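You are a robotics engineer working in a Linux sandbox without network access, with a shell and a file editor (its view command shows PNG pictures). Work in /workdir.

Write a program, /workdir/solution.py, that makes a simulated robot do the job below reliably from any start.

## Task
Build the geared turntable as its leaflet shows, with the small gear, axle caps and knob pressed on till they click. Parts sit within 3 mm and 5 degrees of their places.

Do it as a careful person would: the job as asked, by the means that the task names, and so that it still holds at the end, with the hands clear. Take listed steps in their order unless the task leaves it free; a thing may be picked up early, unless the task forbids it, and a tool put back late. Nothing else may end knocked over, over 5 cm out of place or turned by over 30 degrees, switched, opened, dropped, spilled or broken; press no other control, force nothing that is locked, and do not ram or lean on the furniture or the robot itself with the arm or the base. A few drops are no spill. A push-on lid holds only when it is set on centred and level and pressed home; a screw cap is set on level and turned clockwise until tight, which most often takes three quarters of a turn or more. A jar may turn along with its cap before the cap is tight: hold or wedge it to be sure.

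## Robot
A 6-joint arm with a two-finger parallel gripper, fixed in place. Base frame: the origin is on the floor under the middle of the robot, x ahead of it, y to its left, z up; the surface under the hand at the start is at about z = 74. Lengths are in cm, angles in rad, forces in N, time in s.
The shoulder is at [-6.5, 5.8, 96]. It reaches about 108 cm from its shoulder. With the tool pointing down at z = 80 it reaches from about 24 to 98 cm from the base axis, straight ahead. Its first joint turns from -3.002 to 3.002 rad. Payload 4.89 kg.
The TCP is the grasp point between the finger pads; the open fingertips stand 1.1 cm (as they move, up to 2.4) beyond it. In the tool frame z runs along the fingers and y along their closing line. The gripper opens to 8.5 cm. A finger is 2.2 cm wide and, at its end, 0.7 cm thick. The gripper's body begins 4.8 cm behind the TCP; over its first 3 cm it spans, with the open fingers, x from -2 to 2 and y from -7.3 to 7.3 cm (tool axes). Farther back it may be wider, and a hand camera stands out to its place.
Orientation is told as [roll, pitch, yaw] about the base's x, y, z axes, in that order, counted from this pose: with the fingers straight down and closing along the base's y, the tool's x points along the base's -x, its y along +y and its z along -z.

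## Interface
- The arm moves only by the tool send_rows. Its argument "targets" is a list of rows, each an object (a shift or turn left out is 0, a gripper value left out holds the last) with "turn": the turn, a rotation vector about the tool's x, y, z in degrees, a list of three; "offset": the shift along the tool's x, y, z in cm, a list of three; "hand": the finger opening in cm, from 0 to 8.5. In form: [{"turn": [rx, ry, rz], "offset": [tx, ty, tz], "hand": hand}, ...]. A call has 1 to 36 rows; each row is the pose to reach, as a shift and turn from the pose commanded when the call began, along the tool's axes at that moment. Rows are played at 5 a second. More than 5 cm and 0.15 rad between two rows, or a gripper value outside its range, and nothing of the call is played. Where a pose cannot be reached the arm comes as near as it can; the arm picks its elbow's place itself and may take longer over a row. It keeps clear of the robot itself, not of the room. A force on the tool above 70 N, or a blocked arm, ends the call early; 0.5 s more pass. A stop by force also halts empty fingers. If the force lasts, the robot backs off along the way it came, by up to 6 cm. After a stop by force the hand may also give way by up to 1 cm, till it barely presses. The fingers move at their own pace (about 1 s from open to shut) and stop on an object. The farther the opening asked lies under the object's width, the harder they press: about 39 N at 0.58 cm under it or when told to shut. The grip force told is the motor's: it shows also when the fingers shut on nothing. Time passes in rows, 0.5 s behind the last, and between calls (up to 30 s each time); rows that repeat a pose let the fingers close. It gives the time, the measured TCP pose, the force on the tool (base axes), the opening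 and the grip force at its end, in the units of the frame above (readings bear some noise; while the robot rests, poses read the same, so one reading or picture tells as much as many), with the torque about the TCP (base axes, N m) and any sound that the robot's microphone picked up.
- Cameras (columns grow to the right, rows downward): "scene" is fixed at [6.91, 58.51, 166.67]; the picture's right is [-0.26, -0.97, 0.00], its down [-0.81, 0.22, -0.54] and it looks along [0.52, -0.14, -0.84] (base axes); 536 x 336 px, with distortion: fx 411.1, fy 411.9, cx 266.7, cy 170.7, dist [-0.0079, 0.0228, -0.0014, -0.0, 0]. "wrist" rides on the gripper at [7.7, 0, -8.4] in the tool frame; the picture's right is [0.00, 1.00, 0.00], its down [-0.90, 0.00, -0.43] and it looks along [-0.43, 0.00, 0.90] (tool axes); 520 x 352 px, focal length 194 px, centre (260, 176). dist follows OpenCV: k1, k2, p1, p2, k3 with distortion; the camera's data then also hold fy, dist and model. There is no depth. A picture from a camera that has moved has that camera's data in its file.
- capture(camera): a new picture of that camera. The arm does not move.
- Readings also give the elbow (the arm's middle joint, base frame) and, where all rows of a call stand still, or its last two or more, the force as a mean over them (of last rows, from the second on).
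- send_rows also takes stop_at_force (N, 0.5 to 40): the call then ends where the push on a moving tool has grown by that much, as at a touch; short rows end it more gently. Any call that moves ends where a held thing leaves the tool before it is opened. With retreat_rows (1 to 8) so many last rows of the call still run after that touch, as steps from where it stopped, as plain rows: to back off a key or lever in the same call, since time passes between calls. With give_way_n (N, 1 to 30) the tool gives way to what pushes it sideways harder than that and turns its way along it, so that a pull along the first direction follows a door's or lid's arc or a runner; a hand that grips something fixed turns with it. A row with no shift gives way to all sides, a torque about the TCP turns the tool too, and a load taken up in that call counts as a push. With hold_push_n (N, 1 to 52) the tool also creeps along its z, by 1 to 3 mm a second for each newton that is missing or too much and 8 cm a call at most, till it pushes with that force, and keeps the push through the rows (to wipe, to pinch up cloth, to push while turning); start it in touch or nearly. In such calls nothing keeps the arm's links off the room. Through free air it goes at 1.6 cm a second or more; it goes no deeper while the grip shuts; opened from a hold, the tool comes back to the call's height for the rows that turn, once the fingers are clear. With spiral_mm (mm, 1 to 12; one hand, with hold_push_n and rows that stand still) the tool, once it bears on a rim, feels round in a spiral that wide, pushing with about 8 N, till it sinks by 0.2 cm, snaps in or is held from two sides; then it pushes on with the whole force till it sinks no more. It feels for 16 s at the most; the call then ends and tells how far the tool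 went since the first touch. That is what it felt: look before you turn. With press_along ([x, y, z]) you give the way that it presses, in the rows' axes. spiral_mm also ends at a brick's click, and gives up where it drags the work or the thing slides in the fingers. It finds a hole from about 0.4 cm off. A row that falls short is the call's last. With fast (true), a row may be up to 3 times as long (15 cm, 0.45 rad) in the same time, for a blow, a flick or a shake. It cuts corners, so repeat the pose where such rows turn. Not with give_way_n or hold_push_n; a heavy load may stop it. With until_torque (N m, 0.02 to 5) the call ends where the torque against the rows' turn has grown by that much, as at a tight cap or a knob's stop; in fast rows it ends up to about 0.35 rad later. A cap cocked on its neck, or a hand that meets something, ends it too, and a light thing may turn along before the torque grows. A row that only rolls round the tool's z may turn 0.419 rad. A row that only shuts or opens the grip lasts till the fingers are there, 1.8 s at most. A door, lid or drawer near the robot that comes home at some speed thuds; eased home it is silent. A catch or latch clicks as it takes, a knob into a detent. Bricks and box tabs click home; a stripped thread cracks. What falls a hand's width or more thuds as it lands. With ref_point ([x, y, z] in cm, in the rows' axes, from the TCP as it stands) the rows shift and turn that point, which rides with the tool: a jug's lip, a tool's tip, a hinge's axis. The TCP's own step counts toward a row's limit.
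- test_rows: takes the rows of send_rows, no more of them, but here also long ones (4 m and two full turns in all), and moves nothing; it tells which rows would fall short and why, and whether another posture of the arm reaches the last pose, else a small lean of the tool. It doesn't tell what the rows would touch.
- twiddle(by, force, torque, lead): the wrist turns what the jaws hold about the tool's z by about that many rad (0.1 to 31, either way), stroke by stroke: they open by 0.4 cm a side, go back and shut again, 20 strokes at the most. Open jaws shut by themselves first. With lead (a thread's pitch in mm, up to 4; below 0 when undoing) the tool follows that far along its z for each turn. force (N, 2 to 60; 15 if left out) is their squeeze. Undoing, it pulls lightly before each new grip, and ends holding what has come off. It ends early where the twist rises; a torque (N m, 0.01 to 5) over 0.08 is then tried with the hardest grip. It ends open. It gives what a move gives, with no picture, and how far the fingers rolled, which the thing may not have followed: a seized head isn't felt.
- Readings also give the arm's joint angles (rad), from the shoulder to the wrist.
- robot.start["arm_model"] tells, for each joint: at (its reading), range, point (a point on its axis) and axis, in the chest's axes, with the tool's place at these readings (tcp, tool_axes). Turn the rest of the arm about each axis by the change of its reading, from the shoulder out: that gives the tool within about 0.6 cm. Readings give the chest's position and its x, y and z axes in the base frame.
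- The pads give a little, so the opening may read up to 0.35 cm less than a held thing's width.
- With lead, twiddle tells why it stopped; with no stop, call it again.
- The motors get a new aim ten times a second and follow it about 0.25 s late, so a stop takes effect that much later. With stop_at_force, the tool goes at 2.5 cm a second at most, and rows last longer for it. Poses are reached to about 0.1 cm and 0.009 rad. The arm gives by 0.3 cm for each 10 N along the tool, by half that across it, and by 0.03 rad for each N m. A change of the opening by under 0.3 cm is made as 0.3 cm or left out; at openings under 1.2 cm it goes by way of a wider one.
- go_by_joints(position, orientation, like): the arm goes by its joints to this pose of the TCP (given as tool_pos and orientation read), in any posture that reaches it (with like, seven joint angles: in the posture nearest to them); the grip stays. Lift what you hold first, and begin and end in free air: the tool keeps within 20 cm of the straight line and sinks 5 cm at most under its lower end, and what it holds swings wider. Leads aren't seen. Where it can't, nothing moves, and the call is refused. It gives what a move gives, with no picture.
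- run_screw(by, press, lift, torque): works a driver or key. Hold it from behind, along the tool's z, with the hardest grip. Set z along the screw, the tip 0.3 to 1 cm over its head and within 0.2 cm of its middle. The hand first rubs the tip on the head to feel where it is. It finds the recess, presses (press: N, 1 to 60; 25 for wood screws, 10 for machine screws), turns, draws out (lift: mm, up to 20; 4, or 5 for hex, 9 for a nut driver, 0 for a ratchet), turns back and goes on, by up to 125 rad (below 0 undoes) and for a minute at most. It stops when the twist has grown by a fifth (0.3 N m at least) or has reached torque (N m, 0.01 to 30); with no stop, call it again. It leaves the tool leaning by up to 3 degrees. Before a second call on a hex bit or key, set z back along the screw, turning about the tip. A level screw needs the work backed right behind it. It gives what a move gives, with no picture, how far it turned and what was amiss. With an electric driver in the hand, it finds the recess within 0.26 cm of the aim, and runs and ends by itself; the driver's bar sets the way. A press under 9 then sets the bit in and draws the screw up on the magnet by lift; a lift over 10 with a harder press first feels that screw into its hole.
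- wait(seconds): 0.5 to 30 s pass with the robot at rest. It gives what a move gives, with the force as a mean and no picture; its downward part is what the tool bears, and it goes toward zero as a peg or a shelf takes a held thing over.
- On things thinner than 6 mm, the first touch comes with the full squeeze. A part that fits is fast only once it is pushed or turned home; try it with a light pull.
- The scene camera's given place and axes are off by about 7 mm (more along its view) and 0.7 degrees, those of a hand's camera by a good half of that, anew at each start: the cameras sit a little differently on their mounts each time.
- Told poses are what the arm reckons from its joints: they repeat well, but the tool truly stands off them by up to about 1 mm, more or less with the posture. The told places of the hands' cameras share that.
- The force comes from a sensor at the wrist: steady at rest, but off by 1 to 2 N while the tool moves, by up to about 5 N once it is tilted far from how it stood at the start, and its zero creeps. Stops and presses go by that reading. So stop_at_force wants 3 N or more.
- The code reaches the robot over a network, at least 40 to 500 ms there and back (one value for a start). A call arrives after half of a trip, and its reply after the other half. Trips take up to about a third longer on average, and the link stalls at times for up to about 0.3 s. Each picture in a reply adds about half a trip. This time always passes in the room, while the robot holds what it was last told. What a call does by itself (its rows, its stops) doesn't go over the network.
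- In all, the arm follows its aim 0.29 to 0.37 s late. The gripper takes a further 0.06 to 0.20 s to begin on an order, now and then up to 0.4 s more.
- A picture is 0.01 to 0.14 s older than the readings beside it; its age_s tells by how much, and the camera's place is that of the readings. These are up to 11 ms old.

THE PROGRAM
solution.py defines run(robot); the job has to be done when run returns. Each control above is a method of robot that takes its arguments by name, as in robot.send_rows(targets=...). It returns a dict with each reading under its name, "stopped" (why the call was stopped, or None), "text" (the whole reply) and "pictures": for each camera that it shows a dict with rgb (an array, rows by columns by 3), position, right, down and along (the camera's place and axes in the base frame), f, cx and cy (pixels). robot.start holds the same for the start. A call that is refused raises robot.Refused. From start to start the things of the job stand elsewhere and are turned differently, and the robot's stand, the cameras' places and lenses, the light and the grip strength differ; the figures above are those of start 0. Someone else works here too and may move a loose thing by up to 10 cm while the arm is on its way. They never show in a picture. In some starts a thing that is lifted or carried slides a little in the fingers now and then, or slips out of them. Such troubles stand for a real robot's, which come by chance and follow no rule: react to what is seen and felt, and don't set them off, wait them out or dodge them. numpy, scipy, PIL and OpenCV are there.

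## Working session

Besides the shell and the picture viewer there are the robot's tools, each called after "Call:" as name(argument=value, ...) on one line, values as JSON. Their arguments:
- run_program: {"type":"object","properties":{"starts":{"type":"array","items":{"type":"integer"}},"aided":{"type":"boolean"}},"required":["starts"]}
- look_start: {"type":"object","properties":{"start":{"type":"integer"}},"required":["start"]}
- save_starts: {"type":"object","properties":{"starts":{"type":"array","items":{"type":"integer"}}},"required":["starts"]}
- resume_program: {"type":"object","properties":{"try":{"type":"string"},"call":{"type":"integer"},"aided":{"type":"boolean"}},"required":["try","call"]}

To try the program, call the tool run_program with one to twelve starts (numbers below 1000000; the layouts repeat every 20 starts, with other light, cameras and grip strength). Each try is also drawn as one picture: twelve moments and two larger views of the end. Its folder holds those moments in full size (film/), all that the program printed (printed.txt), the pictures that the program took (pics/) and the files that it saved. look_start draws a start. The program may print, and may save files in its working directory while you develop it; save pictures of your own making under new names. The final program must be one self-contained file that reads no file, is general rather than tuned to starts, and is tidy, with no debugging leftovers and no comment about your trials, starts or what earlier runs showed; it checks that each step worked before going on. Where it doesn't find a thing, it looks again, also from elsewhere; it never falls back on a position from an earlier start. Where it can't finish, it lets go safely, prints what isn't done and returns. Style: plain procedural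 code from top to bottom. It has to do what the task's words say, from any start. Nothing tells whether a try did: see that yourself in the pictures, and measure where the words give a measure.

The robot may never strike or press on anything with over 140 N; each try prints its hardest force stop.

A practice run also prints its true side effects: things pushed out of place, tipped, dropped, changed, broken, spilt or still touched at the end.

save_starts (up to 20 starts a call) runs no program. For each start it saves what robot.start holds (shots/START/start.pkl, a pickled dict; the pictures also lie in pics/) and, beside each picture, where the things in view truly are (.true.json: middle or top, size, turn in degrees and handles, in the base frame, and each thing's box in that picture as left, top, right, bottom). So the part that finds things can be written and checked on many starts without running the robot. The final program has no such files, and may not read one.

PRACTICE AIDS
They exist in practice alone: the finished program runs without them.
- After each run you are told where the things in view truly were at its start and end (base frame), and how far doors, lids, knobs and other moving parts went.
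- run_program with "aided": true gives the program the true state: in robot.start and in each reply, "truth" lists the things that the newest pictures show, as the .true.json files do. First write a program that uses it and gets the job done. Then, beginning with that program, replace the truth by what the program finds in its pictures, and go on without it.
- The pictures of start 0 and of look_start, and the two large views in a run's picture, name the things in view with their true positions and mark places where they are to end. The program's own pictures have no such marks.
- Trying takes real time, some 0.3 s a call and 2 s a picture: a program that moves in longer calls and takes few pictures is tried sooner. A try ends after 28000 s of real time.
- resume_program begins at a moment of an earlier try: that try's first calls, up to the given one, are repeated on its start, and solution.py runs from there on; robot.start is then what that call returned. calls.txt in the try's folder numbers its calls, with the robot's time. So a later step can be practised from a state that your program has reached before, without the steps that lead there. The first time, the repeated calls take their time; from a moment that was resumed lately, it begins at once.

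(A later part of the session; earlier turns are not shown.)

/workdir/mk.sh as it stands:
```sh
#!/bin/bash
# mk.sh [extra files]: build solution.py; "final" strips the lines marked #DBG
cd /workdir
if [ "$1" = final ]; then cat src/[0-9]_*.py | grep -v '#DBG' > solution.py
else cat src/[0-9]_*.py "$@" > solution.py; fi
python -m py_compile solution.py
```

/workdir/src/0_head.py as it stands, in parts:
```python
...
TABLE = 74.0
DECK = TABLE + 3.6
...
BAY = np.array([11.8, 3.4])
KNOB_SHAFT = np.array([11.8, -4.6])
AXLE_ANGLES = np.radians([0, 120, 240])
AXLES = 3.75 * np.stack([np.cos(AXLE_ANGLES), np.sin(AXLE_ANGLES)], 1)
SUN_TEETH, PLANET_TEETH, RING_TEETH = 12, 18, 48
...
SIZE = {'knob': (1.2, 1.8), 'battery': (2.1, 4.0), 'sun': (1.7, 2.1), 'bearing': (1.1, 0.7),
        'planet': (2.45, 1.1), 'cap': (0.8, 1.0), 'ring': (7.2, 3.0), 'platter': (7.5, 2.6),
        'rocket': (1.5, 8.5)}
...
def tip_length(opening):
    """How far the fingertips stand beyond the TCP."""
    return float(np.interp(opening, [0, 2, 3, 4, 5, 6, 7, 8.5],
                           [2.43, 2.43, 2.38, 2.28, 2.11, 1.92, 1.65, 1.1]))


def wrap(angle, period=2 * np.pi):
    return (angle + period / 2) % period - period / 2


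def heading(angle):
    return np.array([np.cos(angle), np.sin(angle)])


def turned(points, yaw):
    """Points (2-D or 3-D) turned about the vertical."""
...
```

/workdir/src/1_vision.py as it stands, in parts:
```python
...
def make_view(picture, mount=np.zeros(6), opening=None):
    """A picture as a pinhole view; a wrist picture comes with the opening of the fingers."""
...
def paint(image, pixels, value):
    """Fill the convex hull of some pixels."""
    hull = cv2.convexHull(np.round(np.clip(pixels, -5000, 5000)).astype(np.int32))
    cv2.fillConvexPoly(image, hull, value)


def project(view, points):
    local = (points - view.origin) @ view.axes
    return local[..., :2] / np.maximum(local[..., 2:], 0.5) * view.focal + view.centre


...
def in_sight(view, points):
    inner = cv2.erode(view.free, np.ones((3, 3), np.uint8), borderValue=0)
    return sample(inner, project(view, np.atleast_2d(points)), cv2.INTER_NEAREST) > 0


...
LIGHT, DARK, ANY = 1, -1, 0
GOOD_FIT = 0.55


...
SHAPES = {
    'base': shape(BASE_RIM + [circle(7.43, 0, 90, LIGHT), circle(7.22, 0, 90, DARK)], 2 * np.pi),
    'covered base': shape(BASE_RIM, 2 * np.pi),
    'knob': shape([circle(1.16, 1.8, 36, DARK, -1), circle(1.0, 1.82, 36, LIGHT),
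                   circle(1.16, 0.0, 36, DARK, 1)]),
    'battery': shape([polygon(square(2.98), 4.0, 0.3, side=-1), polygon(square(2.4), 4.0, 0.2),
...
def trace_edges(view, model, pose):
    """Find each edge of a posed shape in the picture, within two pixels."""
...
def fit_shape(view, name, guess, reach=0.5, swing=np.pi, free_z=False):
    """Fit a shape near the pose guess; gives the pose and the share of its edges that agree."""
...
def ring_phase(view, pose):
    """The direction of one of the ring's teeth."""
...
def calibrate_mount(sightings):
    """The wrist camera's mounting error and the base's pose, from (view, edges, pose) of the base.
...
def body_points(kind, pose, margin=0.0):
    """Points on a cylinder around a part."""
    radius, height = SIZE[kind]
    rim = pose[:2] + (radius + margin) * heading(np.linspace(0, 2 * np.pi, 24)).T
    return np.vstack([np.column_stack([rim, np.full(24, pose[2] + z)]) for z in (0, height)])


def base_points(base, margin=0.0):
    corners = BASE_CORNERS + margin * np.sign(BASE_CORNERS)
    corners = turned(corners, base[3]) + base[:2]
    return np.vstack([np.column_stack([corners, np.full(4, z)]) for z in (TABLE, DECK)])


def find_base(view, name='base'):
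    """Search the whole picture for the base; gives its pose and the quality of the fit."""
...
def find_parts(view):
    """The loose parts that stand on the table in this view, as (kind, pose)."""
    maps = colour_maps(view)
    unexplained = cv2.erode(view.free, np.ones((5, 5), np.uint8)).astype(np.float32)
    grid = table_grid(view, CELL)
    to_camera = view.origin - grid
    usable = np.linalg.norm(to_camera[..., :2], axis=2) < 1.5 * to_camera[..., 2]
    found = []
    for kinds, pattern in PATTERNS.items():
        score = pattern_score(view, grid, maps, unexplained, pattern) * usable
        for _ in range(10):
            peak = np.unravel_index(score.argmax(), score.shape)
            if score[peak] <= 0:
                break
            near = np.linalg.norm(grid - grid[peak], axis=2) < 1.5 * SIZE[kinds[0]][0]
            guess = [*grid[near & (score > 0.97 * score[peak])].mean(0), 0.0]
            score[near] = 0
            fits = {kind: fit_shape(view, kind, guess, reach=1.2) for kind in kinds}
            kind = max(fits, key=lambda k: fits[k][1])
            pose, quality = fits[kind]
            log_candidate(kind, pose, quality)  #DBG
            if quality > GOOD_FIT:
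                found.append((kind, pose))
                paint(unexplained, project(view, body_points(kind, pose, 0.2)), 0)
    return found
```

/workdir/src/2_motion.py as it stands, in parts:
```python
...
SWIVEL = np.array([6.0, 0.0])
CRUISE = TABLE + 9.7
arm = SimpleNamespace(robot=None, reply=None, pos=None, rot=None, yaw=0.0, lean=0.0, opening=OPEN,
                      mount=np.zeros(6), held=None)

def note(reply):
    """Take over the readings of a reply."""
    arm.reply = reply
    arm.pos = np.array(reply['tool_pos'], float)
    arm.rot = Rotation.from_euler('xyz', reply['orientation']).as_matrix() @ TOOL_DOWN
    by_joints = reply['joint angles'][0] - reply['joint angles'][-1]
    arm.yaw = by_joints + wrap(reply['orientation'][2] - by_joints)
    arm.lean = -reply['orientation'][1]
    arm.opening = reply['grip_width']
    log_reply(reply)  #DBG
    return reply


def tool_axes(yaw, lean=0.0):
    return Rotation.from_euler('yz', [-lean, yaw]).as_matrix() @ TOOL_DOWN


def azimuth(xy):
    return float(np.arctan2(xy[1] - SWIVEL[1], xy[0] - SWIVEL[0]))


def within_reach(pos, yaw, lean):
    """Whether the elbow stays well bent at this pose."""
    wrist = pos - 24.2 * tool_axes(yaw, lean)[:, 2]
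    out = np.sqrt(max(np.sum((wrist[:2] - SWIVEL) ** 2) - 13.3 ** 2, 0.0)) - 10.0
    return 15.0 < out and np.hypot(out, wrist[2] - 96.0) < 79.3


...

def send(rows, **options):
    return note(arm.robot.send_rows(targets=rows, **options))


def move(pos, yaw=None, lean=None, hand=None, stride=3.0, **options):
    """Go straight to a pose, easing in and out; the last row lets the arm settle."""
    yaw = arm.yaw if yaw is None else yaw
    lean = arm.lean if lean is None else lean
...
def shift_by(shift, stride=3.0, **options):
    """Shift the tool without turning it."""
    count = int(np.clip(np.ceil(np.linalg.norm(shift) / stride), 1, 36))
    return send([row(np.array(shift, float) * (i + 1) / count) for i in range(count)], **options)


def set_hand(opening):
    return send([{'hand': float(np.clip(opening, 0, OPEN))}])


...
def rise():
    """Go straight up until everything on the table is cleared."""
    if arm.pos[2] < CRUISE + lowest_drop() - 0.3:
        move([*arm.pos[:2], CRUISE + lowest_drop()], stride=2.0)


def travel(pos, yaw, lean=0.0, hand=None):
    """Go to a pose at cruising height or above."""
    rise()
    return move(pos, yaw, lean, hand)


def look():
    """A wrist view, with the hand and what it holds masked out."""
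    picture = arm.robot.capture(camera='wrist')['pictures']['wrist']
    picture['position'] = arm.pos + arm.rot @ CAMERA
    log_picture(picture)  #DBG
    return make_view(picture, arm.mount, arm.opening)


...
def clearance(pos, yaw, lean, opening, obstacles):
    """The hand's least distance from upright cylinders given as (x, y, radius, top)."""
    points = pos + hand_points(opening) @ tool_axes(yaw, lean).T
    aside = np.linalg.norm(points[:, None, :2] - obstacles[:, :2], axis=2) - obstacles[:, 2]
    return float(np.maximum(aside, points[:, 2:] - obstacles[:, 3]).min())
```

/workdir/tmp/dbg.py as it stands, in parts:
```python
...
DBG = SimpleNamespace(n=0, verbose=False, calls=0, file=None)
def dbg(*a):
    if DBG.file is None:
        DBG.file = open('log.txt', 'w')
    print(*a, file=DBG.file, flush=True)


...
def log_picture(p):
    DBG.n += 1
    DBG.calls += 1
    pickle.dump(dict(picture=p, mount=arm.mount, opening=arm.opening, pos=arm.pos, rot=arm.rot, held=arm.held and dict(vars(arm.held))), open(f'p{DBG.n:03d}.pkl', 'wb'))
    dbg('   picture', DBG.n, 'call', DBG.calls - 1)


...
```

```bash
cd /workdir && python - <<'E'
import re
p='src/1_vision.py'; t=open(p).read()
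t=t.replace("GOOD_FIT = 0.55\n","FAIR_FIT, GOOD_FIT = 0.35, 0.55\n")
t=t.replace("""            if quality > GOOD_FIT:
                found.append""","""            if quality > FAIR_FIT and in_sight(view, body_points(kind, pose)).mean() > 0.75:
                found.append""")
open(p,'w').write(t)
p='src/2_motion.py'; t=open(p).read()
t=t.replace('''def note(reply):''','''class Setback(Exception):
    """A step did not work out."""


def note(reply):''')
t=t.replace('''def send(rows, **options):
    return note(arm.robot.send_rows(targets=rows, **options))
''','''def send(rows, **options):
    reply = note(arm.robot.send_rows(targets=rows, **options))
    if arm.held and arm.opening < arm.held.width - 0.4:
        arm.held = None
        raise Setback('it slipped out of the fingers')
    return reply
''')
open(p,'w').write(t)
E
cat > src/3_steps.py <<'E'


# ---------------------------------------------------------------------------------------------
# Keeping track of the base, of what is mounted on it and of the loose parts.
# ---------------------------------------------------------------------------------------------
SURVEY_HEIGHT = TABLE + 30.0
room = SimpleNamespace(base=None, mounted=[], loose=[], mistaken=[])


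def on_base(spot, height=0.0):
    """The pose of a place on the base."""
    return np.array([*(room.base[:2] + turned(spot, room.base[3])), DECK + height, room.base[3]])


def apart(a, b):
    return float(np.linalg.norm(a[:2] - b[:2]))


def mounted_parts():
    return [(kind, on_base(spot, SEAT[kind])) for kind, spot in room.mounted]


def obstacles(skip=None):
    """Everything on the table as upright cylinders (x, y, radius, top)."""
    parts = mounted_parts() + [(thing.kind, thing.pose) for thing in room.loose if thing is not skip]
    bodies = [(*pose[:2], SIZE[kind][0], pose[2] + SIZE[kind][1]) for kind, pose in parts]
    pins = [(*on_base(spot)[:2], 0.4, DECK + 2.0) for spot in (*AXLES, KNOB_SHAFT)]
    deck = [(*on_base((x, y))[:2], 1.3, DECK) for x in np.linspace(-7, 14, 15) for y in np.linspace(-7, 7, 11)]
    return np.array(bodies + pins + deck)


def held_pose():
    return np.append(arm.pos + arm.rot @ arm.held.offset, arm.yaw + arm.held.turn)


def without(view, bodies):
    """A copy of the view in which some bodies, given as points, are masked out."""
    view = SimpleNamespace(**{**vars(view), 'free': view.free.copy()})
    for points in bodies:
        paint(view.free, project(view, points), 0)
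    return view


def scan(view):
    """Bring the list of loose parts up to date; the nearer sighting of a place counts."""
    view = without(view, [base_points(room.base, 0.4)] + [body_points(*part, 0.2) for part in mounted_parts()])
    found = [SimpleNamespace(kind=kind, pose=pose, distance=np.linalg.norm(pose[:3] - view.origin))
             for kind, pose in find_parts(view)
             if not any(kind == wrong.kind and apart(pose, wrong.pose) < 2 for wrong in room.mistaken)]
    unseen = [thing for thing in room.loose
              if np.linalg.norm(thing.pose[:3] - view.origin) > 1.2 * thing.distance
              or not in_sight(view, body_points(thing.kind, thing.pose, 1.0)).all()]
    room.loose = []
    for thing in sorted(found + unseen, key=lambda thing: thing.distance):
        if all(apart(thing.pose, other.pose) > SIZE[thing.kind][0] + SIZE[other.kind][0] - 0.5
               for other in room.loose):
            room.loose.append(thing)
    log_map()  #DBG


def survey(radius):
    """Look over the table along an arc around the robot."""
    room.mistaken = []
    angles = azimuth(room.base) + np.linspace(-0.7, 0.8, 5)
    for angle in angles if azimuth(arm.pos) < angles.mean() else angles[::-1]:
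        travel([*(SWIVEL + radius * heading(angle)), SURVEY_HEIGHT], angle, hand=0.0)
        scan(look())


def search_base():
    """Find the base in the scene camera's picture, or else by sweeping the hand over the table."""
    name = 'covered base' if any(kind == 'ring' for kind, _ in room.mounted) else 'base'
    pose, quality = find_base(make_view(arm.robot.capture(camera='scene')['pictures']['scene']), name)
    DBG.calls += 1  #DBG
    for angle in azimuth(arm.pos) + np.array([0, 0.6, -0.6, -1.2, 1.2]):
        if quality > 0.45:
            break
        travel([*(SWIVEL + 50 * heading(angle)), SURVEY_HEIGHT], angle)
        pose, quality = find_base(look(), name)
    if quality <= 0.45:
        raise Setback('the base is not to be seen')
    room.base = pose


def calibrate():
    """Look at the base from several sides to learn just how the wrist camera is mounted."""
    sightings = []
    for turn, back, height in ((0, 0, 28), (-1.7, 1, 23), (-1.2, 5, 12.5), (0.6, 1, 12.5), (1.7, 4, 16)):
        yaw = azimuth(room.base) - 0.2 + turn
        travel([*(room.base[:2] + back * heading(yaw)), TABLE + height], yaw, hand=2.0)
        view = look()
        pose, quality = fit_shape(view, 'base', room.base, reach=3.0, swing=0.06, free_z=True)
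        if quality < GOOD_FIT:
            pose, quality = find_base(view)
            if pose is not None:
                pose, quality = fit_shape(view, 'base', pose, swing=0.02, free_z=True)
        dbg('CALVIEW', pose, quality)  #DBG
        if quality < FAIR_FIT:
            raise Setback('the base is not where it was')
        sightings.append((view, trace_edges(view, SHAPES['base'], pose), pose))
        room.base = np.array([*pose[:2], DECK, pose[3]])
        if len(sightings) == 1:
            arm.mount, room.base, _ = calibrate_mount(sightings)
    mount, base, worst = calibrate_mount(sightings)
    dbg('CAL', mount, base, worst)  #DBG
    if worst > 0.5:
        raise Setback('the views of the base disagree')
    arm.mount, room.base = mount, base


# ---------------------------------------------------------------------------------------------
# Taking a part from the table.
# ---------------------------------------------------------------------------------------------
# The width between the pads, and the height of the fingertips over the part's foot.
GRIPS = {'knob': (2.4, 0.5), 'battery': (3.0, 2.5), 'sun': (3.3, 0.2), 'bearing': (2.2, 0.15),
         'planet': (4.85, 0.2), 'cap': (1.58, 0.15), 'ring': (0.85, 1.45), 'platter': (4.3, 1.25),
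         'rocket': (2.5, 3.4)}
RING_WALL = 6.78
SPARE = 1.3
UPRIGHT_REACH = 85.0


def grasp_point(kind, pose, yaw, lean):
    """Where the TCP has to be to take a part; the ring is taken by its wall."""
    width, height = GRIPS[kind]
    xy = pose[:2] + (RING_WALL * heading(yaw + np.pi / 2) if kind == 'ring' else 0)
    return np.array([*xy, pose[2] + height + 1.1 * np.sin(lean)]) - tip_length(width) * tool_axes(yaw, lean)[:, 2]


def plan_grasp(thing):
    """The yaw and lean that keep the hand clear; it leans only to reach far."""
    kind, pose, others = thing.kind, thing.pose, obstacles(thing)
    outward = azimuth(pose)
    yaws = outward + np.arange(-2.0, 2.01, 0.125)
    period = SHAPES[kind].period
    if period:
        yaws += wrap(pose[3] + (period / 2 if kind == 'sun' else 0) - yaws, period)
    plans = []
    for yaw in yaws:
        for lean in (0.0, 0.15, 0.25, 0.35, 0.45, 0.55):
            pos = grasp_point(kind, pose, yaw, lean)
            if within_reach(pos + [0, 0, 10], yaw, lean):
                gap = clearance(pos, yaw, lean, GRIPS[kind][0] + SPARE, others)
                turn_cost = 0.15 if apart(pose, SWIVEL) < UPRIGHT_REACH or kind == 'ring' else 1.0
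                cost = 3 * max(0, 1.0 - gap) + turn_cost * abs(yaw - outward) + 2 * lean + 0.5 * (lean > 0)
                plans.append((cost, yaw, lean))
                break
    if not plans:
        room.mistaken.append(thing)
        forget(thing)
        raise Setback('it is out of reach')
    return min(plans)[1:]


def forget(thing):
    room.loose = [other for other in room.loose if other is not thing]


def seek(kind):
    """Find a loose part of a kind and make sure of it from above."""
    radii = [50, 68, 38]
    for _ in range(10):
        things = [thing for thing in room.loose if thing.kind == kind]
        if not things:
            if not radii:
                break
            survey(radii.pop(0))
            continue
        thing = min(things, key=lambda thing: apart(thing.pose, room.base))
        yaw = azimuth(thing.pose)
        out = np.clip(apart(thing.pose, SWIVEL) + 2.0, 33.0, UPRIGHT_REACH)
        travel([*(SWIVEL + out * heading(yaw)), CRUISE + 4.0 + 0.5 * SIZE[kind][0]], yaw, hand=GRIPS[kind][0] + SPARE)
        view = look()
        fits = {name: fit_shape(view, name, thing.pose, reach=1.5)
                for name in next(kinds for kinds in PATTERNS if kind in kinds)}
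        pose, quality = fits[kind]
        dbg('SEEK', kind, thing.pose, pose, fits)  #DBG
        forget(thing)
        scan(view)
        if quality > GOOD_FIT and quality >= max(fit[1] for fit in fits.values()):
            room.loose = [other for other in room.loose if apart(other.pose, pose) > SIZE[kind][0]]
            room.loose.append(SimpleNamespace(kind=kind, pose=pose, distance=0.0))
            return room.loose[-1]
        room.mistaken.append(thing)
        room.loose = [other for other in room.loose if other.kind != kind or apart(other.pose, thing.pose) > 2]
    raise Setback('none is to be found on the table')


def take(thing):
    """Grip a part, measure how it sits between the fingers and lift it."""
    kind, (width, height) = thing.kind, GRIPS[thing.kind]
    yaw, lean = plan_grasp(thing)
    forget(thing)
    pos = grasp_point(kind, thing.pose, yaw, lean)
    dbg('TAKE', kind, thing.pose, 'yaw', yaw, 'lean', lean, 'gap', clearance(pos, yaw, lean, width + SPARE, obstacles()))  #DBG
    move([*pos[:2], CRUISE + 2.5], yaw, lean)
    move(pos + [0, 0, SIZE[kind][1] - height + 1.0], stride=1.0, stop_at_force=8)
    view = look()
    pose, quality = fit_shape(view, kind, thing.pose, reach=0.5, swing=0.1)
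    dbg(' near', pose - thing.pose, quality)  #DBG
    if arm.reply['stopped'] or quality < FAIR_FIT:
        raise Setback('it is not where it was')
    pos = grasp_point(kind, pose, yaw, lean)
    move([*pos[:2], arm.pos[2]], yaw, lean)
    shift_by(pos - arm.pos, stride=0.5, stop_at_force=6)
    if arm.pos[2] > pos[2] + 0.3:
        raise Setback('the fingers met something')
    set_hand(0)
    view = look()
    across = arm.rot[:2, 1]
    pose[:2] += across * np.dot(across, arm.pos[:2] - pos[:2])
    gripped, quality = fit_shape(view, kind, pose, reach=0.3, swing=0.1)
    dbg(' gripped', arm.rot.T @ (gripped - pose)[:3], (gripped - pose)[3], quality, 'w', arm.opening)  #DBG
    if abs(arm.opening - width) > 0.3 or quality < FAIR_FIT:
        set_hand(width + SPARE)
        raise Setback('the grip missed')
    if kind == 'ring':
        gripped[3] = ring_phase(view, gripped)
    arm.held = SimpleNamespace(kind=kind, width=arm.opening, home=gripped, turn=gripped[3] - arm.yaw,
                               offset=arm.rot.T @ (gripped[:3] - arm.pos))
    rise()


def let_go():
    """Open the fingers a little and rise."""
    arm.held = None
    set_hand(arm.opening + 1.0)
    rise()


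def free_place():
    """A place for the held part between where it stood and the other things, so on the table."""
    home, others = arm.held.home[:2], obstacles()
    places = np.array([home + share * (other - home) for other in others[:len(room.mounted) + len(room.loose) + 1, :2]
                       for share in np.linspace(0, 1, 21)])
    gaps = (np.linalg.norm(places[:, None] - others[:, :2], axis=2) - others[:, 2]).min(1) - SIZE[arm.held.kind][0]
    beyond = np.maximum(np.linalg.norm(places - SWIVEL, axis=1) - UPRIGHT_REACH, 0)
    return places[np.argmax(np.minimum(gaps, 5.0) - beyond - 0.02 * np.linalg.norm(places - home, axis=1))]


def put_down():
    """Stand the held part on the table."""
    kind, xy = arm.held.kind, free_place()
    others = obstacles()
    pose = np.array([*xy, TABLE])

    def cost(yaw):
        pos = pose - tool_axes(yaw, arm.lean) @ arm.held.offset
        gap = clearance(pos, yaw, arm.lean, arm.opening + 1.0, others)
        return 3 * max(0, 1.0 - gap) + 0.15 * abs(yaw - azimuth(xy)) + 10 * (not within_reach(pos, yaw, arm.lean))

    yaw = min(azimuth(xy) + np.arange(-2.0, 2.01, 0.125), key=cost)
    dbg('PUT DOWN', kind, xy, yaw)  #DBG
    rise()
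    carry_to([*xy, CRUISE], yaw)
    carry_to([*xy, TABLE + 2.5], yaw, stride=1.0, stop_at_force=6)
    shift_by([0, 0, -3.0], stride=0.2, stop_at_force=4)
    room.loose.append(SimpleNamespace(kind=kind, pose=np.array([*xy, TABLE, held_pose()[3]]), distance=0.0))
    let_go()


def carry_to(foot, yaw, **options):
    """Bring the foot of the held part to a point."""
    return move(np.array(foot) - tool_axes(yaw, arm.lean) @ arm.held.offset, yaw, **options)


def fetch(kind):
    """Take a part with the tool upright; one that needs a leaning tool is first stood nearer."""
    take(seek(kind))
    if arm.lean > 0.07:
        put_down()
        take(seek(kind))
    if arm.lean > 0.07:
        raise Setback('it cannot be taken from above')


# ---------------------------------------------------------------------------------------------
# Mounting a part.
# ---------------------------------------------------------------------------------------------
# Heights of a part's foot over the deck: where it first meets its place, and where it is home.
MEET = {'knob': 1.4, 'battery': 0.0, 'sun': 1.4, 'bearing': 1.95, 'planet': 1.3, 'cap': 1.95,
        'ring': 1.25, 'platter': 3.0, 'rocket': 5.0}
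SEAT = {'knob': 0.1, 'battery': -1.6, 'sun': 0.1, 'bearing': 0.1, 'planet': 0.1, 'cap': 1.3,
        'ring': 0.0, 'platter': 2.4, 'rocket': 3.9}
PRESS_FITS = ('knob', 'sun', 'bearing', 'cap')


def sight_base(view):
    """Measure the base's pose anew in this view; tells whether that worked."""
    name = 'covered base' if any(kind == 'ring' for kind, _ in room.mounted) else 'base'
    bodies = [body_points(*part, 0.1) for part in mounted_parts() if part[0] != 'ring']
    if arm.held and arm.held.kind != 'ring':
        bodies.append(body_points(arm.held.kind, held_pose(), 0.1))
    view = without(view, bodies)
    pose, quality = fit_shape(view, name, room.base, reach=0.5, swing=0.02, free_z=name == 'base')
    dbg(' base', pose - room.base, quality)  #DBG
    if quality < GOOD_FIT:
        pose, quality = find_base(view, name)
        dbg(' base found', pose, quality)  #DBG
    if quality < GOOD_FIT:
        return False
    pose[2], pose[3] = DECK, room.base[3] + wrap(pose[3] - room.base[3])
    room.base = pose
    return True


def check_grip(view):
    """Make sure that the held part has not slid between the fingers."""
    expected = held_pose()
    pose, quality = fit_shape(view, arm.held.kind, expected, reach=0.4, swing=0.1)
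    dbg(' in hand', arm.rot.T @ (pose - expected)[:3], (pose - expected)[3], quality)  #DBG
    if quality < FAIR_FIT or apart(pose, expected) > (0.2 if arm.held.kind == 'ring' else 0.12):
        raise Setback('it slid between the fingers')
    arm.held.turn += pose[3] - expected[3]


def mounting_yaw(spot, direction=None, period=None):
    """A yaw that keeps the hand clear; it also turns the held part to a direction, if one is given."""
    kind = arm.held.kind
    place = on_base(spot, SEAT[kind])
    yaws = azimuth(place) + np.arange(-2.0, 2.01, 0.125)
    if period:
        yaws += wrap(direction - arm.held.turn - yaws, period)
    others = obstacles()
    others = others[others[:, 3] > place[2] + GRIPS[kind][1]]
    others = others[np.linalg.norm(others[:, :2] - place[:2], axis=1) > 0.1]

    def cost(yaw):
        pos = place[:3] - tool_axes(yaw) @ arm.held.offset
        gap = clearance(pos, yaw, 0.0, arm.opening + 1.0, others) if len(others) else 1.0
        return 3 * max(0, 1.0 - gap) + 0.15 * abs(yaw - azimuth(place))

    return min(yaws, key=cost)


def hover(spot, yaw):
    """Hold the part near its place and measure the base; gives the view."""
    for beyond, height in ((4.0, 0.0), (8.0, 8.0), (0.0, 14.0)):
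        before = on_base(spot)
        carry_to([*(before[:2] + beyond * heading(yaw)), CRUISE + height], yaw)
        view = look()
        check_grip(view)
        if sight_base(view) and apart(on_base(spot), before) < 1.0:
            return without(view, [] if arm.held.kind == 'ring' else [body_points(arm.held.kind, held_pose(), 0.1)])
    raise Setback('the base is not to be seen')


def tooth_direction(view, kind, spot):
    pose, quality = fit_shape(view, kind, on_base(spot, SEAT[kind]), reach=0.2)
    dbg(' teeth', kind, pose - on_base(spot), quality)  #DBG
    return pose[3], quality


def required_turn(view, spot):
    """The direction in which the held part has to point, and after which turn that repeats."""
    if arm.held.kind == 'battery':
        return room.base[3], np.pi / 2
    if arm.held.kind == 'planet':
        sun, _ = tooth_direction(view, 'sun', (0, 0))
        outward = room.base[3] + np.arctan2(spot[1], spot[0])
        return outward + np.pi + (SUN_TEETH * (outward - sun) - np.pi) / PLANET_TEETH, 2 * np.pi / PLANET_TEETH
    if arm.held.kind == 'ring':
        total = 0
        for axle, angle in zip(AXLES, AXLE_ANGLES):
            planet, quality = tooth_direction(view, 'planet', axle)
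            outward = room.base[3] + angle
            total += quality ** 2 * np.exp(1j * (RING_TEETH * outward - PLANET_TEETH * (outward - planet) + np.pi))
            dbg('  ring wants', np.degrees(wrap(RING_TEETH * outward - PLANET_TEETH * (outward - planet) + np.pi) / 48))  #DBG
        return np.angle(total) / RING_TEETH, 2 * np.pi / RING_TEETH
    return None, None


def height_over_seat():
    return held_pose()[2] - DECK - SEAT[arm.held.kind]


def lower():
    """Lower the held part until it bears."""
    shift_by([0, 0, -height_over_seat() - 0.25], stride=0.15, stop_at_force=4)
    dbg(' LOWERED', height_over_seat(), arm.reply.get('heard'))  #DBG


def feel_round():
    send([{}] * 3, hold_push_n=10, spiral_mm=3)
    dbg(' SPIRAL', height_over_seat(), arm.reply['stopped'], arm.reply.get('heard'))  #DBG


def twist(teeth):
    """Turn the held gear to and fro about its own axis under a light push, so that it meshes."""
    swing = np.degrees(np.pi / teeth)
    rows = [{'turn': [0, 0, share * swing]} for share in (0.3, 0.6, 0.9, 0.6, 0.3, 0, -0.3, -0.6, -0.9, -0.6, -0.3, 0, 0)]
    send(rows, hold_push_n=4, ref_point=arm.held.offset.tolist())
    dbg(' TWIST', height_over_seat(), arm.reply['stopped'], arm.reply.get('heard'))  #DBG


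def insert(place, yaw):
    """Set the held part into its place, as far as a light push takes it."""
    kind = arm.held.kind
    carry_to([*place[:2], DECK + max(MEET[kind] + 0.6, 2.8)], yaw, stride=1.5)
    dbg(' aligned', held_pose() - place)  #DBG
    lower()
    if kind in PRESS_FITS:
        if height_over_seat() > 0.15:
            feel_round()
            if not arm.reply['stopped']:
                raise Setback('it does not find its pin')
        return
    for _ in range(2):
        if height_over_seat() > 0.2:
            feel_round()
        if height_over_seat() > 0.2 and kind in ('planet', 'ring'):
            twist(PLANET_TEETH if kind == 'planet' else RING_TEETH)
    if height_over_seat() > 0.2:
        raise Setback('it does not go in')


def press_home(kind):
    """Let go of a part that sits on its pin and press it home with the fingertips."""
    foot = held_pose()
    top = DECK + SEAT[kind] + SIZE[kind][1]
    arm.held = None
    set_hand(arm.opening + 1.0)
    opening = 1.2 if kind == 'bearing' else 0.0
    move([*foot[:2], foot[2] + SIZE[kind][1] + 0.9 + tip_length(opening)], stride=1.0)
    set_hand(opening)
    shift_by([0, 0, top + tip_length(opening) - 0.3 - arm.pos[2]], stride=0.2, stop_at_force=4)
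    dbg(' ON TOP', arm.pos[2] - tip_length(opening) - top)  #DBG
    for force in (15, 24, 33, 42, 52):
        send([{}] * 8, hold_push_n=force, give_way_n=2)
        dbg(' PRESS', force, arm.pos[2] - tip_length(opening) - top, arm.reply.get('heard'))  #DBG
        if arm.pos[2] - tip_length(opening) < top + 0.12:
            break
    home = arm.pos[2] - tip_length(opening) < top + 0.2
    rise()
    if not home:
        raise Setback('it does not go home')


def check_mounted(kind, spot):
    """Look whether a part sits in its place."""
    yaw = arm.yaw
    move([*(on_base(spot)[:2] + 4.0 * heading(yaw)), max(arm.pos[2], DECK + SEAT[kind] + SIZE[kind][1] + 4.0)], yaw)
    view = look()
    place = on_base(spot, SEAT[kind])
    pose, quality = fit_shape(view, kind, place, reach=0.4)
    dbg(' CHECK', kind, pose - place, quality, fit_shape(view, kind, pose, reach=0.1, swing=0.02, free_z=True)[0] - place)  #DBG
    log_truth(kind, place)  #DBG


def mount(kind, spot):
    fetch(kind)
    view = hover(spot, mounting_yaw(spot))
    place = on_base(spot, SEAT[kind])
    if kind == 'rocket':
        platter, quality = fit_shape(view, 'platter', on_base(spot, SEAT['platter']), reach=0.5)
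        dbg(' platter', platter - place, quality)  #DBG
        if quality > GOOD_FIT:
            place[:2] = platter[:2]
    yaw = mounting_yaw(spot, *required_turn(view, spot))
    if abs(yaw - arm.yaw) > 0.3:
        carry_to([*place[:2], CRUISE], yaw)
    insert(place, yaw)
    if kind in PRESS_FITS:
        press_home(kind)
    else:
        let_go()
    check_mounted(kind, spot)
    room.mounted.append((kind, spot))


# ---------------------------------------------------------------------------------------------
# The job.
# ---------------------------------------------------------------------------------------------
MIDDLE = (0.0, 0.0)
STEPS = ([('knob', KNOB_SHAFT), ('battery', BAY), ('sun', MIDDLE)]
         + [(kind, axle) for kind in ('bearing', 'planet', 'cap') for axle in AXLES]
         + [('ring', MIDDLE), ('platter', MIDDLE), ('rocket', MIDDLE)])


def free_hand():
    """Stand whatever is held on the table and rise."""
    try:
        if arm.held:
            put_down()
        rise()
    except Setback:
        rise()


def attempt(what, tries, step, *arguments):
    """Try a step a few times; tells whether it worked."""
    for _ in range(tries):
        try:
            step(*arguments)
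            return True
        except (Setback, arm.robot.Refused) as reason:
            print(f'{what}: {reason}')
            dbg('SETBACK', what, reason)  #DBG
            free_hand()
    return False


def get_bearings():
    search_base()
    calibrate()
    survey(50)


def run(robot):
    arm.robot = robot
    note(robot.start)
    if not attempt('base', 4, get_bearings):
        print('Not done: the base was not found, nothing is built.')
        return
    for number, (kind, spot) in enumerate(STEPS):
        if not attempt(kind, 6, mount, kind, spot):
            print('Not done:', ', '.join(kind for kind, _ in STEPS[number:]))
            return
    print('The turntable is built.')
E
cat >> tmp/dbg.py <<'E'


NAMES = {'planet gear': 'planet', 'axle cap': 'cap', 'small gear': 'sun', 'platter': 'platter', 'model rocket': 'rocket', 'speed knob': 'knob', 'axle bearing': 'bearing', 'battery': 'battery', 'ring gear': 'ring'}


def log_map():
    dbg('MAP', ' '.join(f'{t.kind[:3]}({t.pose[0]:.0f},{t.pose[1]:.0f})' for t in sorted(room.loose, key=lambda t: t.kind)))


def log_truth(kind, place):
    T = [t for t in getattr(DBG, 'truth', []) if NAMES.get(t['name']) == kind and np.linalg.norm(t['centre'][:2] - place[:2]) < 3]
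    dbg(' TRUE', [((t['centre'][:2] - place[:2]).round(2), t['yaw'], t['tilt'], round(t['foot_top_z'][0] - place[2], 2)) for t in T])
E
python - <<'E'
p='/workdir/src/2_motion.py'; t=open(p).read()
t=t.replace("""    picture = arm.robot.capture(camera='wrist')['pictures']['wrist']
""","""    reply = arm.robot.capture(camera='wrist')
    DBG.truth = reply.get('truth', [])  #DBG
    picture = reply['pictures']['wrist']
""")
open(p,'w').write(t)
p='/workdir/tmp/dbg.py'; t=open(p).read()
t=t.replace("pos=arm.pos, rot=arm.rot,","pos=arm.pos, rot=arm.rot, truth=getattr(DBG, 'truth', None), base=room.base, mounted=room.mounted,")
open(p,'w').write(t)
E
./mk.sh tmp/dbg.py && echo ok
```

```text
ok
```

Call:
run_program(starts=[6,1], aided=true)

```text
start 6: the program ran to its end; ended at 920 s after 399 calls; force stops 0; side effects: none; picture: runs/014_start6/film.png
truly, at the start (base frame, cm): turntable base middle [62.9, 17.0, 76.8], turned 143.0 degrees; battery middle [85.9, 16.4, 76.0], turned -158.0 degrees; axle bearing middle [32.3, 30.4, 74.3], turned 140.0 degrees; planet gear middle [54.6, 40.4, 74.5], turned 104.0 degrees; axle bearing middle [72.7, 42.8, 74.3], turned -51.0 degrees; planet gear middle [48.8, 31.9, 74.5], turned -130.0 degrees; axle bearing middle [44.7, 51.5, 74.3], turned -98.0 degrees; planet gear middle [49.5, 61.3, 74.5], turned -99.0 degrees; ring gear middle [83.8, -5.8, 75.5], turned 100.0 degrees; platter middle [81.4, 30.8, 75.3], turned -155.0 degrees; model rocket middle [52.4, 51.1, 78.2], turned 178.0 degrees; axle cap middle [34.1, 24.2, 74.5], turned 91.0 degrees; axle cap middle [29.5, 51.0, 74.5], turned 46.0 degrees; axle cap middle [41.5, 58.3, 74.5], turned -133.0 degrees; small gear middle [67.6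, 51.5, 75.0], turned 171.0 degrees; speed knob middle [65.9, 35.4, 74.9], turned 55.0 degrees
truly, at the end (base frame, cm): turntable base middle [57.6, 15.8, 76.8], turned 142.0 degrees; battery middle [49.0, 18.2, 78.0], turned -129.0 degrees; planet gear middle [57.4, 15.9, 78.3], turned 52.0 degrees; planet gear middle [59.8, 9.9, 78.3], turned -28.0 degrees; axle bearing middle [63.9, 14.9, 78.1], turned -129.0 degrees; planet gear middle [49.5, 61.3, 74.5], turned -99.0 degrees; ring gear middle [83.8, -5.8, 75.5], turned 100.0 degrees; platter middle [81.4, 30.8, 75.3], turned -155.0 degrees; model rocket middle [52.4, 51.1, 78.2], turned 178.0 degrees; axle cap middle [34.1, 24.2, 74.5], turned 91.0 degrees; axle cap middle [29.5, 51.0, 74.5], turned 46.0 degrees; axle cap middle [41.5, 58.3, 74.5], turned -133.0 degrees; small gear middle [60.4, 13.6, 78.9], turned 156.0 degrees; speed knob middle [54.0, 24.5, 78.7], turned 51.0 degrees
base: the views of the base disagree
planet: none is to be found on the table
planet: none is to be found on the table
planet: none is to be found on the table
planet: none is to be found on the table
planet: none is to be found on the table
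planet: none is to be found on the table
Not done: planet, cap, cap, cap, ring, platter, rocket

start 1: the program ran to its end; ended at 487 s after 257 calls; force stops 0; side effects: none; picture: runs/014_start1/film.png
truly, at the start (base frame, cm): turntable base middle [62.3, 25.8, 76.8], turned 101.0 degrees; battery middle [97.3, 29.9, 76.0], turned -157.0 degrees; axle bearing middle [45.7, 73.8, 74.3], turned 34.0 degrees; planet gear middle [65.9, 49.1, 74.5], turned 127.0 degrees; axle bearing middle [38.1, 44.4, 74.3], turned -132.0 degrees; planet gear middle [42.8, 57.2, 74.5], turned 53.0 degrees; axle bearing middle [43.9, 45.9, 74.3], turned 120.0 degrees; planet gear middle [49.5, 67.7, 74.5], turned -154.0 degrees; ring gear middle [82.9, 2.4, 75.5], turned 15.0 degrees; platter middle [80.8, 41.1, 75.3], turned -135.0 degrees; model rocket middle [64.0, 64.6, 78.2], turned 10.0 degrees; axle cap middle [31.5, 33.0, 74.5], turned -44.0 degrees; axle cap middle [52.8, 62.1, 74.5], turned 58.0 degrees; axle cap middle [47.4, 54.4, 74.5], turned 146.0 degrees; small gear middle [70.3, 54.5, 75.0], turned -120.0 degrees; speed knob middle [71.3, 9.3, 74.9], turned 88.0 degrees
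truly, at the end (base frame, cm): turntable base middle [62.3, 25.8, 76.8], turned 101.0 degrees; battery middle [89.6, 16.9, 75.5], turned 179.0 degrees; axle bearing middle [45.7, 73.8, 74.3], turned 34.0 degrees; planet gear middle [65.9, 49.1, 74.5], turned 127.0 degrees; axle bearing middle [38.1, 44.4, 74.3], turned -132.0 degrees; planet gear middle [42.8, 57.2, 74.5], turned 53.0 degrees; axle bearing middle [43.9, 45.9, 74.3], turned 120.0 degrees; planet gear middle [49.5, 67.7, 74.5], turned -154.0 degrees; ring gear middle [82.9, 2.4, 75.5], turned 15.0 degrees; platter middle [80.8, 41.1, 75.3], turned -135.0 degrees; model rocket middle [64.0, 64.6, 78.2], turned 10.0 degrees; axle cap middle [52.8, 62.1, 74.5], turned 58.0 degrees; axle cap middle [47.4, 54.4, 74.5], turned 146.0 degrees; small gear middle [70.3, 54.5, 75.0], turned -120.0 degrees; speed knob middle [65.3, 34.9, 78.7], turned 110.0 degrees
battery: it slipped out of the fingers
battery: none is to be found on the table
battery: none is to be found on the table
battery: none is to be found on the table
battery: none is to be found on the table
battery: none is to be found on the table
Not done: battery, sun, bearing, bearing, bearing, planet, planet, planet, cap, cap, cap, ring, platter, rocket
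```

```bash
cd /workdir && grep -v '^   \.\|^   picture\|^CALVIEW' runs/014_start6/log.txt | cut -c1-230 | head -120
```

```text
CAL [-1.296 -0.939 -0.146  0.009 -0.01  -0.002] [62.432 12.776 77.6    2.467] 227.9768955428456
SETBACK base the views of the base disagree
CAL [ 0.201 -0.506  0.933  0.001  0.005 -0.004] [60.39  13.618 77.6    2.486] 0.19674531685552044
MAP bea(32,30) bea(45,52) bea(73,43) bea(74,56) cap(34,24) cap(30,51) kno(66,35) pla(49,32) pla(55,40) roc(52,51) sun(68,52)
MAP bat(86,16) bea(32,30) bea(45,52) bea(73,43) bea(74,56) cap(34,24) cap(29,51) cap(41,58) kno(66,35) pla(49,32) pla(55,40) pla(49,61) roc(52,51) sun(68,52)
MAP bat(86,16) bea(32,30) bea(45,51) bea(73,43) cap(34,24) cap(29,51) cap(41,58) kno(66,35) kno(71,59) pla(49,32) pla(55,40) pla(49,61) rin(84,-6) roc(52,51) sun(68,51)
MAP bat(86,16) bea(39,-0) bea(32,30) bea(45,51) bea(72,43) cap(34,24) cap(29,51) cap(41,58) kno(66,35) kno(71,59) pla(49,32) pla(55,40) pla(49,61) pla(81,31) rin(84,-6) roc(52,51) sun(68,51)
MAP bat(86,16) bea(39,-0) bea(32,30) bea(45,51) bea(72,43) cap(34,24) cap(29,51) cap(41,58) kno(64,-27) kno(66,35) kno(71,59) pla(49,32) pla(55,40) pla(49,61) pla(81,31) rin(84,-6) roc(52,51) sun(68,51)
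SEEK knob [65.682 35.274 74.     0.   ] [65.809 35.345 74.     0.   ] {'knob': (array([65.809, 35.345, 74.   ,  0.   ]), 0.9444444444444444), 'bearing': (array([65.417, 35.298, 74.   ,  0.   ]), 0.3125)}
MAP bat(86,16) bea(39,-0) bea(32,30) bea(45,51) bea(72,43) cap(34,24) cap(29,51) cap(41,58) kno(66,35) kno(52,51) kno(64,-27) kno(71,59) pla(55,40) pla(49,32) pla(49,61) pla(81,31) rin(84,-6) sun(68,51)
TAKE knob [65.809 35.345 74.     0.   ] yaw 0.5337553488392571 lean 0.0 gap 3.8838933534676485
 near [0.017 0.005 0.    0.   ] 0.9861111111111112
 gripped [-0.017 -0.004  0.   ] 0.0 0.9649122807017544 w 2.35
 in hand [-0.01   0.012 -0.   ] 0.0 1.0
 base [0.026 0.04  0.046 0.002] 0.9477351916376306
 aligned [ 0.051 -0.005  2.74  -2.551]
 LOWERED 0.17999068216871592 None
 SPIRAL 0.18003562293477557 stopped in row 3: it sank and bears again, or is held from two sides; the commanded pose is now the measured one None
 ON TOP 0.1600000000000108
 PRESS 15 1.4210854715202004e-14 snap
 CHECK knob [ 0.035 -0.043  0.     0.   ] 0.8472222222222222 [ 0.001 -0.052  0.123  0.   ]
 TRUE [(array([0.05, 0.01]), 51.0, 0, np.float64(0.0))]
SEEK battery [85.926 16.423 74.     0.406] [85.854 16.36  74.     0.388] {'battery': (array([85.854, 16.36 , 74.   ,  0.388]), 0.9)}
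MAP bat(86,16) bea(97,38) bea(39,-0) bea(32,30) bea(45,51) bea(72,43) cap(34,24) cap(29,51) cap(41,58) kno(52,51) kno(64,-27) kno(71,59) pla(55,40) pla(49,32) pla(49,61) pla(81,31) rin(84,-6) sun(68,51)
TAKE battery [85.854 16.36  74.     0.388] yaw 0.38768337857546137 lean 0.0 gap 3.4510000000000076
 near [-0.038 -0.008  0.    -0.001] 1.0
 gripped [-0.009  0.01   0.   ] 0.015028288647691679 0.8235294117647058 w 2.99
 in hand [-0.029  0.023 -0.   ] -0.0019375138169908657 0.7450980392156863
 base [-0.062 -0.066  0.064 -0.001] 0.9660194174757282
 aligned [ 0.001 -0.01   4.44  -1.571]
 LOWERED 0.030241241888566694 None
 CHECK battery [ 0.051  0.057  0.    -0.011] 0.775 [ 0.053  0.059 -0.005 -0.01 ]
 TRUE [(array([-0.02,  0.02]), -128.0, 0, np.float64(0.0))]
SEEK sun [67.537 51.417 74.    -0.166] [67.621 51.473 74.    -0.156] {'sun': (array([67.621, 51.473, 74.   , -0.156]), 0.7094972067039106)}
MAP bea(73,43) bea(39,-0) bea(32,30) bea(45,51) cap(34,24) cap(29,51) cap(41,58) kno(52,51) kno(64,-27) kno(71,59) pla(55,40) pla(49,61) pla(49,32) pla(81,31) rin(84,-6) sun(68,51)
TAKE sun [67.621 51.473 74.    -0.156] yaw 0.6294427582747059 lean 0.0 gap 3.971999999999994
 near [0.001 0.008 0.    0.001] 0.7922077922077922
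 gripped [0.026 0.018 0.   ] -0.00011163073071571161 0.732824427480916 w 3.33
 in hand [-0.008 -0.012 -0.   ] -0.0035924921199115833 0.75
 base [ 0.002 -0.039 -0.021  0.001] 0.976
 aligned [ 0.024  0.09   2.7   -2.899]
 LOWERED 1.1900693080974576 None
 SPIRAL 0.16011322224742627 stopped in row 3: it sank and bears again, or is held from two sides; the commanded pose is now the measured one None
 ON TOP 0.07000000000000739
 PRESS 15 0.04000000000000625 None
 CHECK sun [ 0.036  0.071  0.    -0.281] 0.7740112994350282 [-0.053  0.039  0.348 -0.281]
 TRUE [(array([0.04, 0.05]), 156.0, 0, np.float64(0.1))]
SEEK bearing [38.75  -0.346 74.     0.   ] [37.607 -0.432 74.     0.   ] {'knob': (array([39.982,  0.391, 74.   ,  0.   ]), 0.16666666666666666), 'bearing': (array([37.607, -0.432, 74.   ,  0.   ]), 0.3375)}
MAP bea(73,43) bea(48,-10) bea(32,30) bea(45,51) cap(34,24) cap(29,51) cap(41,58) kno(52,51) kno(64,-27) kno(71,59) pla(55,40) pla(49,61) pla(49,32) pla(81,31) rin(84,-6)
SEEK bearing [48.184 -9.928 74.     0.   ] [ 47.612 -11.381  74.      0.   ] {'knob': (array([49.013, -8.468, 74.   ,  0.   ]), 0.1527777777777778), 'bearing': (array([ 47.612, -11.381,  74.   ,   0.   ]), 0.275)}
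MAP bea(73,43) bea(32,30) bea(45,51) cap(34,24) cap(29,51) cap(41,58) kno(52,51) kno(64,-27) kno(71,59) pla(55,40) pla(49,61) pla(49,32) pla(81,31) rin(84,-6)
SEEK bearing [72.714 42.829 74.     0.   ] [72.678 42.768 74.     0.   ] {'knob': (array([72.137, 42.978, 74.   ,  0.   ]), 0.2777777777777778), 'bearing': (array([72.678, 42.768, 74.   ,  0.   ]), 0.9875)}
MAP bea(73,43) bea(32,30) bea(45,51) cap(34,24) cap(29,51) cap(41,58) kno(52,51) kno(64,-27) pla(55,40) pla(49,61) pla(49,32) pla(81,31) rin(84,-6)
TAKE bearing [72.678 42.768 74.     0.   ] yaw 0.5703128506029675 lean 0.0 gap 2.5526521124552914
 near [-0.007  0.011  0.     0.   ] 1.0
 gripped [ 0.026  0.    -0.   ] 0.0 0.95 w 2.18
 in hand [-0.003  0.008  0.   ] 0.0 1.0
 base [ 0.036 -0.012  0.011 -0.   ] 0.9865470852017937
 aligned [-0.046  0.016  2.71  -3.508]
 LOWERED 1.8501487217788593 None
 SPIRAL 1.7801372956412478 stopped in row 3: it sank and bears again, or is held from two sides; the commanded pose is now the measured one None
 ON TOP 1.730000000000004
 PRESS 15 1.6800000000000068 None
 PRESS 24 1.5799999999999983 None
 PRESS 33 0.46000000000000796 None
 PRESS 42 -0.04999999999999716 None
 CHECK bearing [0.071 0.147 0.    0.   ] 0.85 [0.053 0.156 0.068 0.   ]
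 TRUE [(array([0.08, 0.18]), -109.0, 0, np.float64(0.0))]
SEEK bearing [32.259 30.226 74.     0.   ] [32.308 30.299 74.     0.   ] {'knob': (array([32.358, 30.399, 74.   ,  0.   ]), 0.4027777777777778), 'bearing': (array([32.308, 30.299, 74.   ,  0.   ]), 0.7625)}
MAP bea(32,30) bea(45,51) cap(34,24) cap(48,31) cap(29,51) cap(41,58) kno(52,51) kno(64,-27) pla(55,40) pla(49,61) pla(81,31) rin(84,-6)
TAKE bearing [32.308 30.299 74.     0.   ] yaw 0.8557918200079696 lean 0.0 gap 2.313033123259177
 near [-0.045 -0.017  0.     0.   ] 0.8125
 gripped [-0.054  0.026  0.   ] 0.0 0.7625 w 2.21
 in hand [ 0.005  0.022 -0.   ] 0.0 0.85
 base [-0.037  0.138 -0.008 -0.002] 0.9830508474576272
 aligned [-0.033 -0.021  2.67  -2.038]
 LOWERED 1.7699189764889893 None
 SPIRAL 1.6502540022126424 stopped in row 3: it sank and bears again, or is held from two sides; the commanded pose is now the measured one None
 ON TOP 1.6599999999999966
 PRESS 15 1.6099999999999994 None
 PRESS 24 0.980000000000004 None
 PRESS 33 -0.030000000000001137 None
 CHECK bearing [0.089 0.019 0.    0.   ] 0.775 [0.087 0.014 0.026 0.   ]
 TRUE [(array([0.04, 0.04]), 166.0, 0, np.float64(0.0))]
SEEK bearing [44.622 51.445 74.     0.   ] [44.687 51.496 74.     0.   ] {'knob': (array([44.708, 51.624, 74.   ,  0.   ]), 0.4027777777777778), 'bearing': (array([44.687, 51.496, 74.   ,  0.   ]), 0.7375)}
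MAP bea(45,51) cap(34,24) cap(41,58) cap(30,51) cap(49,59) cap(50,62) cap(48,31) kno(64,-27) pla(55,40) pla(81,31) rin(84,-6) roc(52,51)
TAKE bearing [44.687 51.496 74.     0.   ] yaw 0.8014857511422253 lean 0.0 gap 1.8704787472077253
 near [ 0.011 -0.012  0.     0.   ] 0.7875
 gripped [-0.007  0.008  0.   ] 0.0 0.8 w 2.21
 in hand [-0.013  0.027 -0.   ] 0.0 0.9625
 base [ 0.041  0.005 -0.004  0.003] 0.990990990990991
 aligned [-0.013  0.079  2.71  -3.035]
 LOWERED 1.8200746962405616 None
 SPIRAL 1.740214140478821 stopped in row 3: it sank and bears again, or is held from two sides; the commanded pose is now the measured one None
 ON TOP 1.6700000000000017
 PRESS 15 1.6099999999999994 None
 PRESS 24 1.230000000000004 None
 PRESS 33 0.060000000000002274 None
 CHECK bearing [ 0.031 -0.215  0.     0.   ] 0.825 [-0.018 -0.223  0.186  0.   ]
 TRUE [(array([ 0.04, -0.22]), -129.0, 1, np.float64(0.1))]
SEEK planet [54.587 40.322 74.    -0.102] [54.593 40.302 74.    -0.098] {'planet': (array([54.593, 40.302, 74.   , -0.098]), 0.7477477477477478)}
MAP bea(71,60) cap(34,24) cap(41,58) cap(30,51) cap(49,59) cap(50,62) kno(64,-27) pla(49,32) pla(55,40) pla(81,31) rin(84,-6) roc(52,51)
TAKE planet [54.593 40.302 74.    -0.098] yaw 0.6003021759892645 lean 0.0 gap 2.1276592930529388
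 near [-0.035  0.016  0.    -0.   ] 0.8838383838383839
 gripped [ 0.008  0.026 -0.   ] 0.0015630830007973273 0.884393063583815 w 4.83
 in hand [-0.029 -0.016  0.   ] -0.00010608672874279357 0.861271676300578
 base [ 0.018 -0.142 -0.002 -0.009] 0.99
 teeth sun [ 0.036 -0.009  0.1   -0.281] 0.9285714285714286
 aligned [-0.005  0.008  2.72  -3.482]
 LOWERED 0.5901729387573426 None
 SPIRAL 0.03028306248318699 stopped in row 3: it sank and bears again, or is held from two sides; the commanded pose is now the measured one None
 CHECK planet [-0.029  0.028  0.     0.006] 0.728110599078341 [-0.09   0.051  0.258  0.006]
 TRUE [(array([-0.06,  0.05]), 52.0, 1, np.float64(0.0))]
SEEK planet [48.844 31.849 74.     0.008] [48.825 31.869 74.     0.011] {'planet': (array([48.825, 31.869, 74.   ,  0.011]), 0.7828054298642534)}
MAP bea(71,60) cap(34,24) cap(41,58) cap(30,51) cap(49,59) cap(50,62) cap(48,60) kno(64,-27) pla(49,32) pla(81,31) rin(84,-6) roc(52,51)
TAKE planet [48.825 31.869 74.     0.011] yaw -0.33819699776209866 lean 0.0 gap 1.4484639259312002
 near [-0.004  0.049  0.    -0.001] 0.8894472361809045
 gripped [0.015 0.032 0.   ] -2.5990932200568514e-05 0.8837209302325582 w 4.83
 in hand [0.006 0.011 0.   ] 0.0013695602464884882 0.861271676300578
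 base [-0.051  0.005 -0.015 -0.002] 1.0
```

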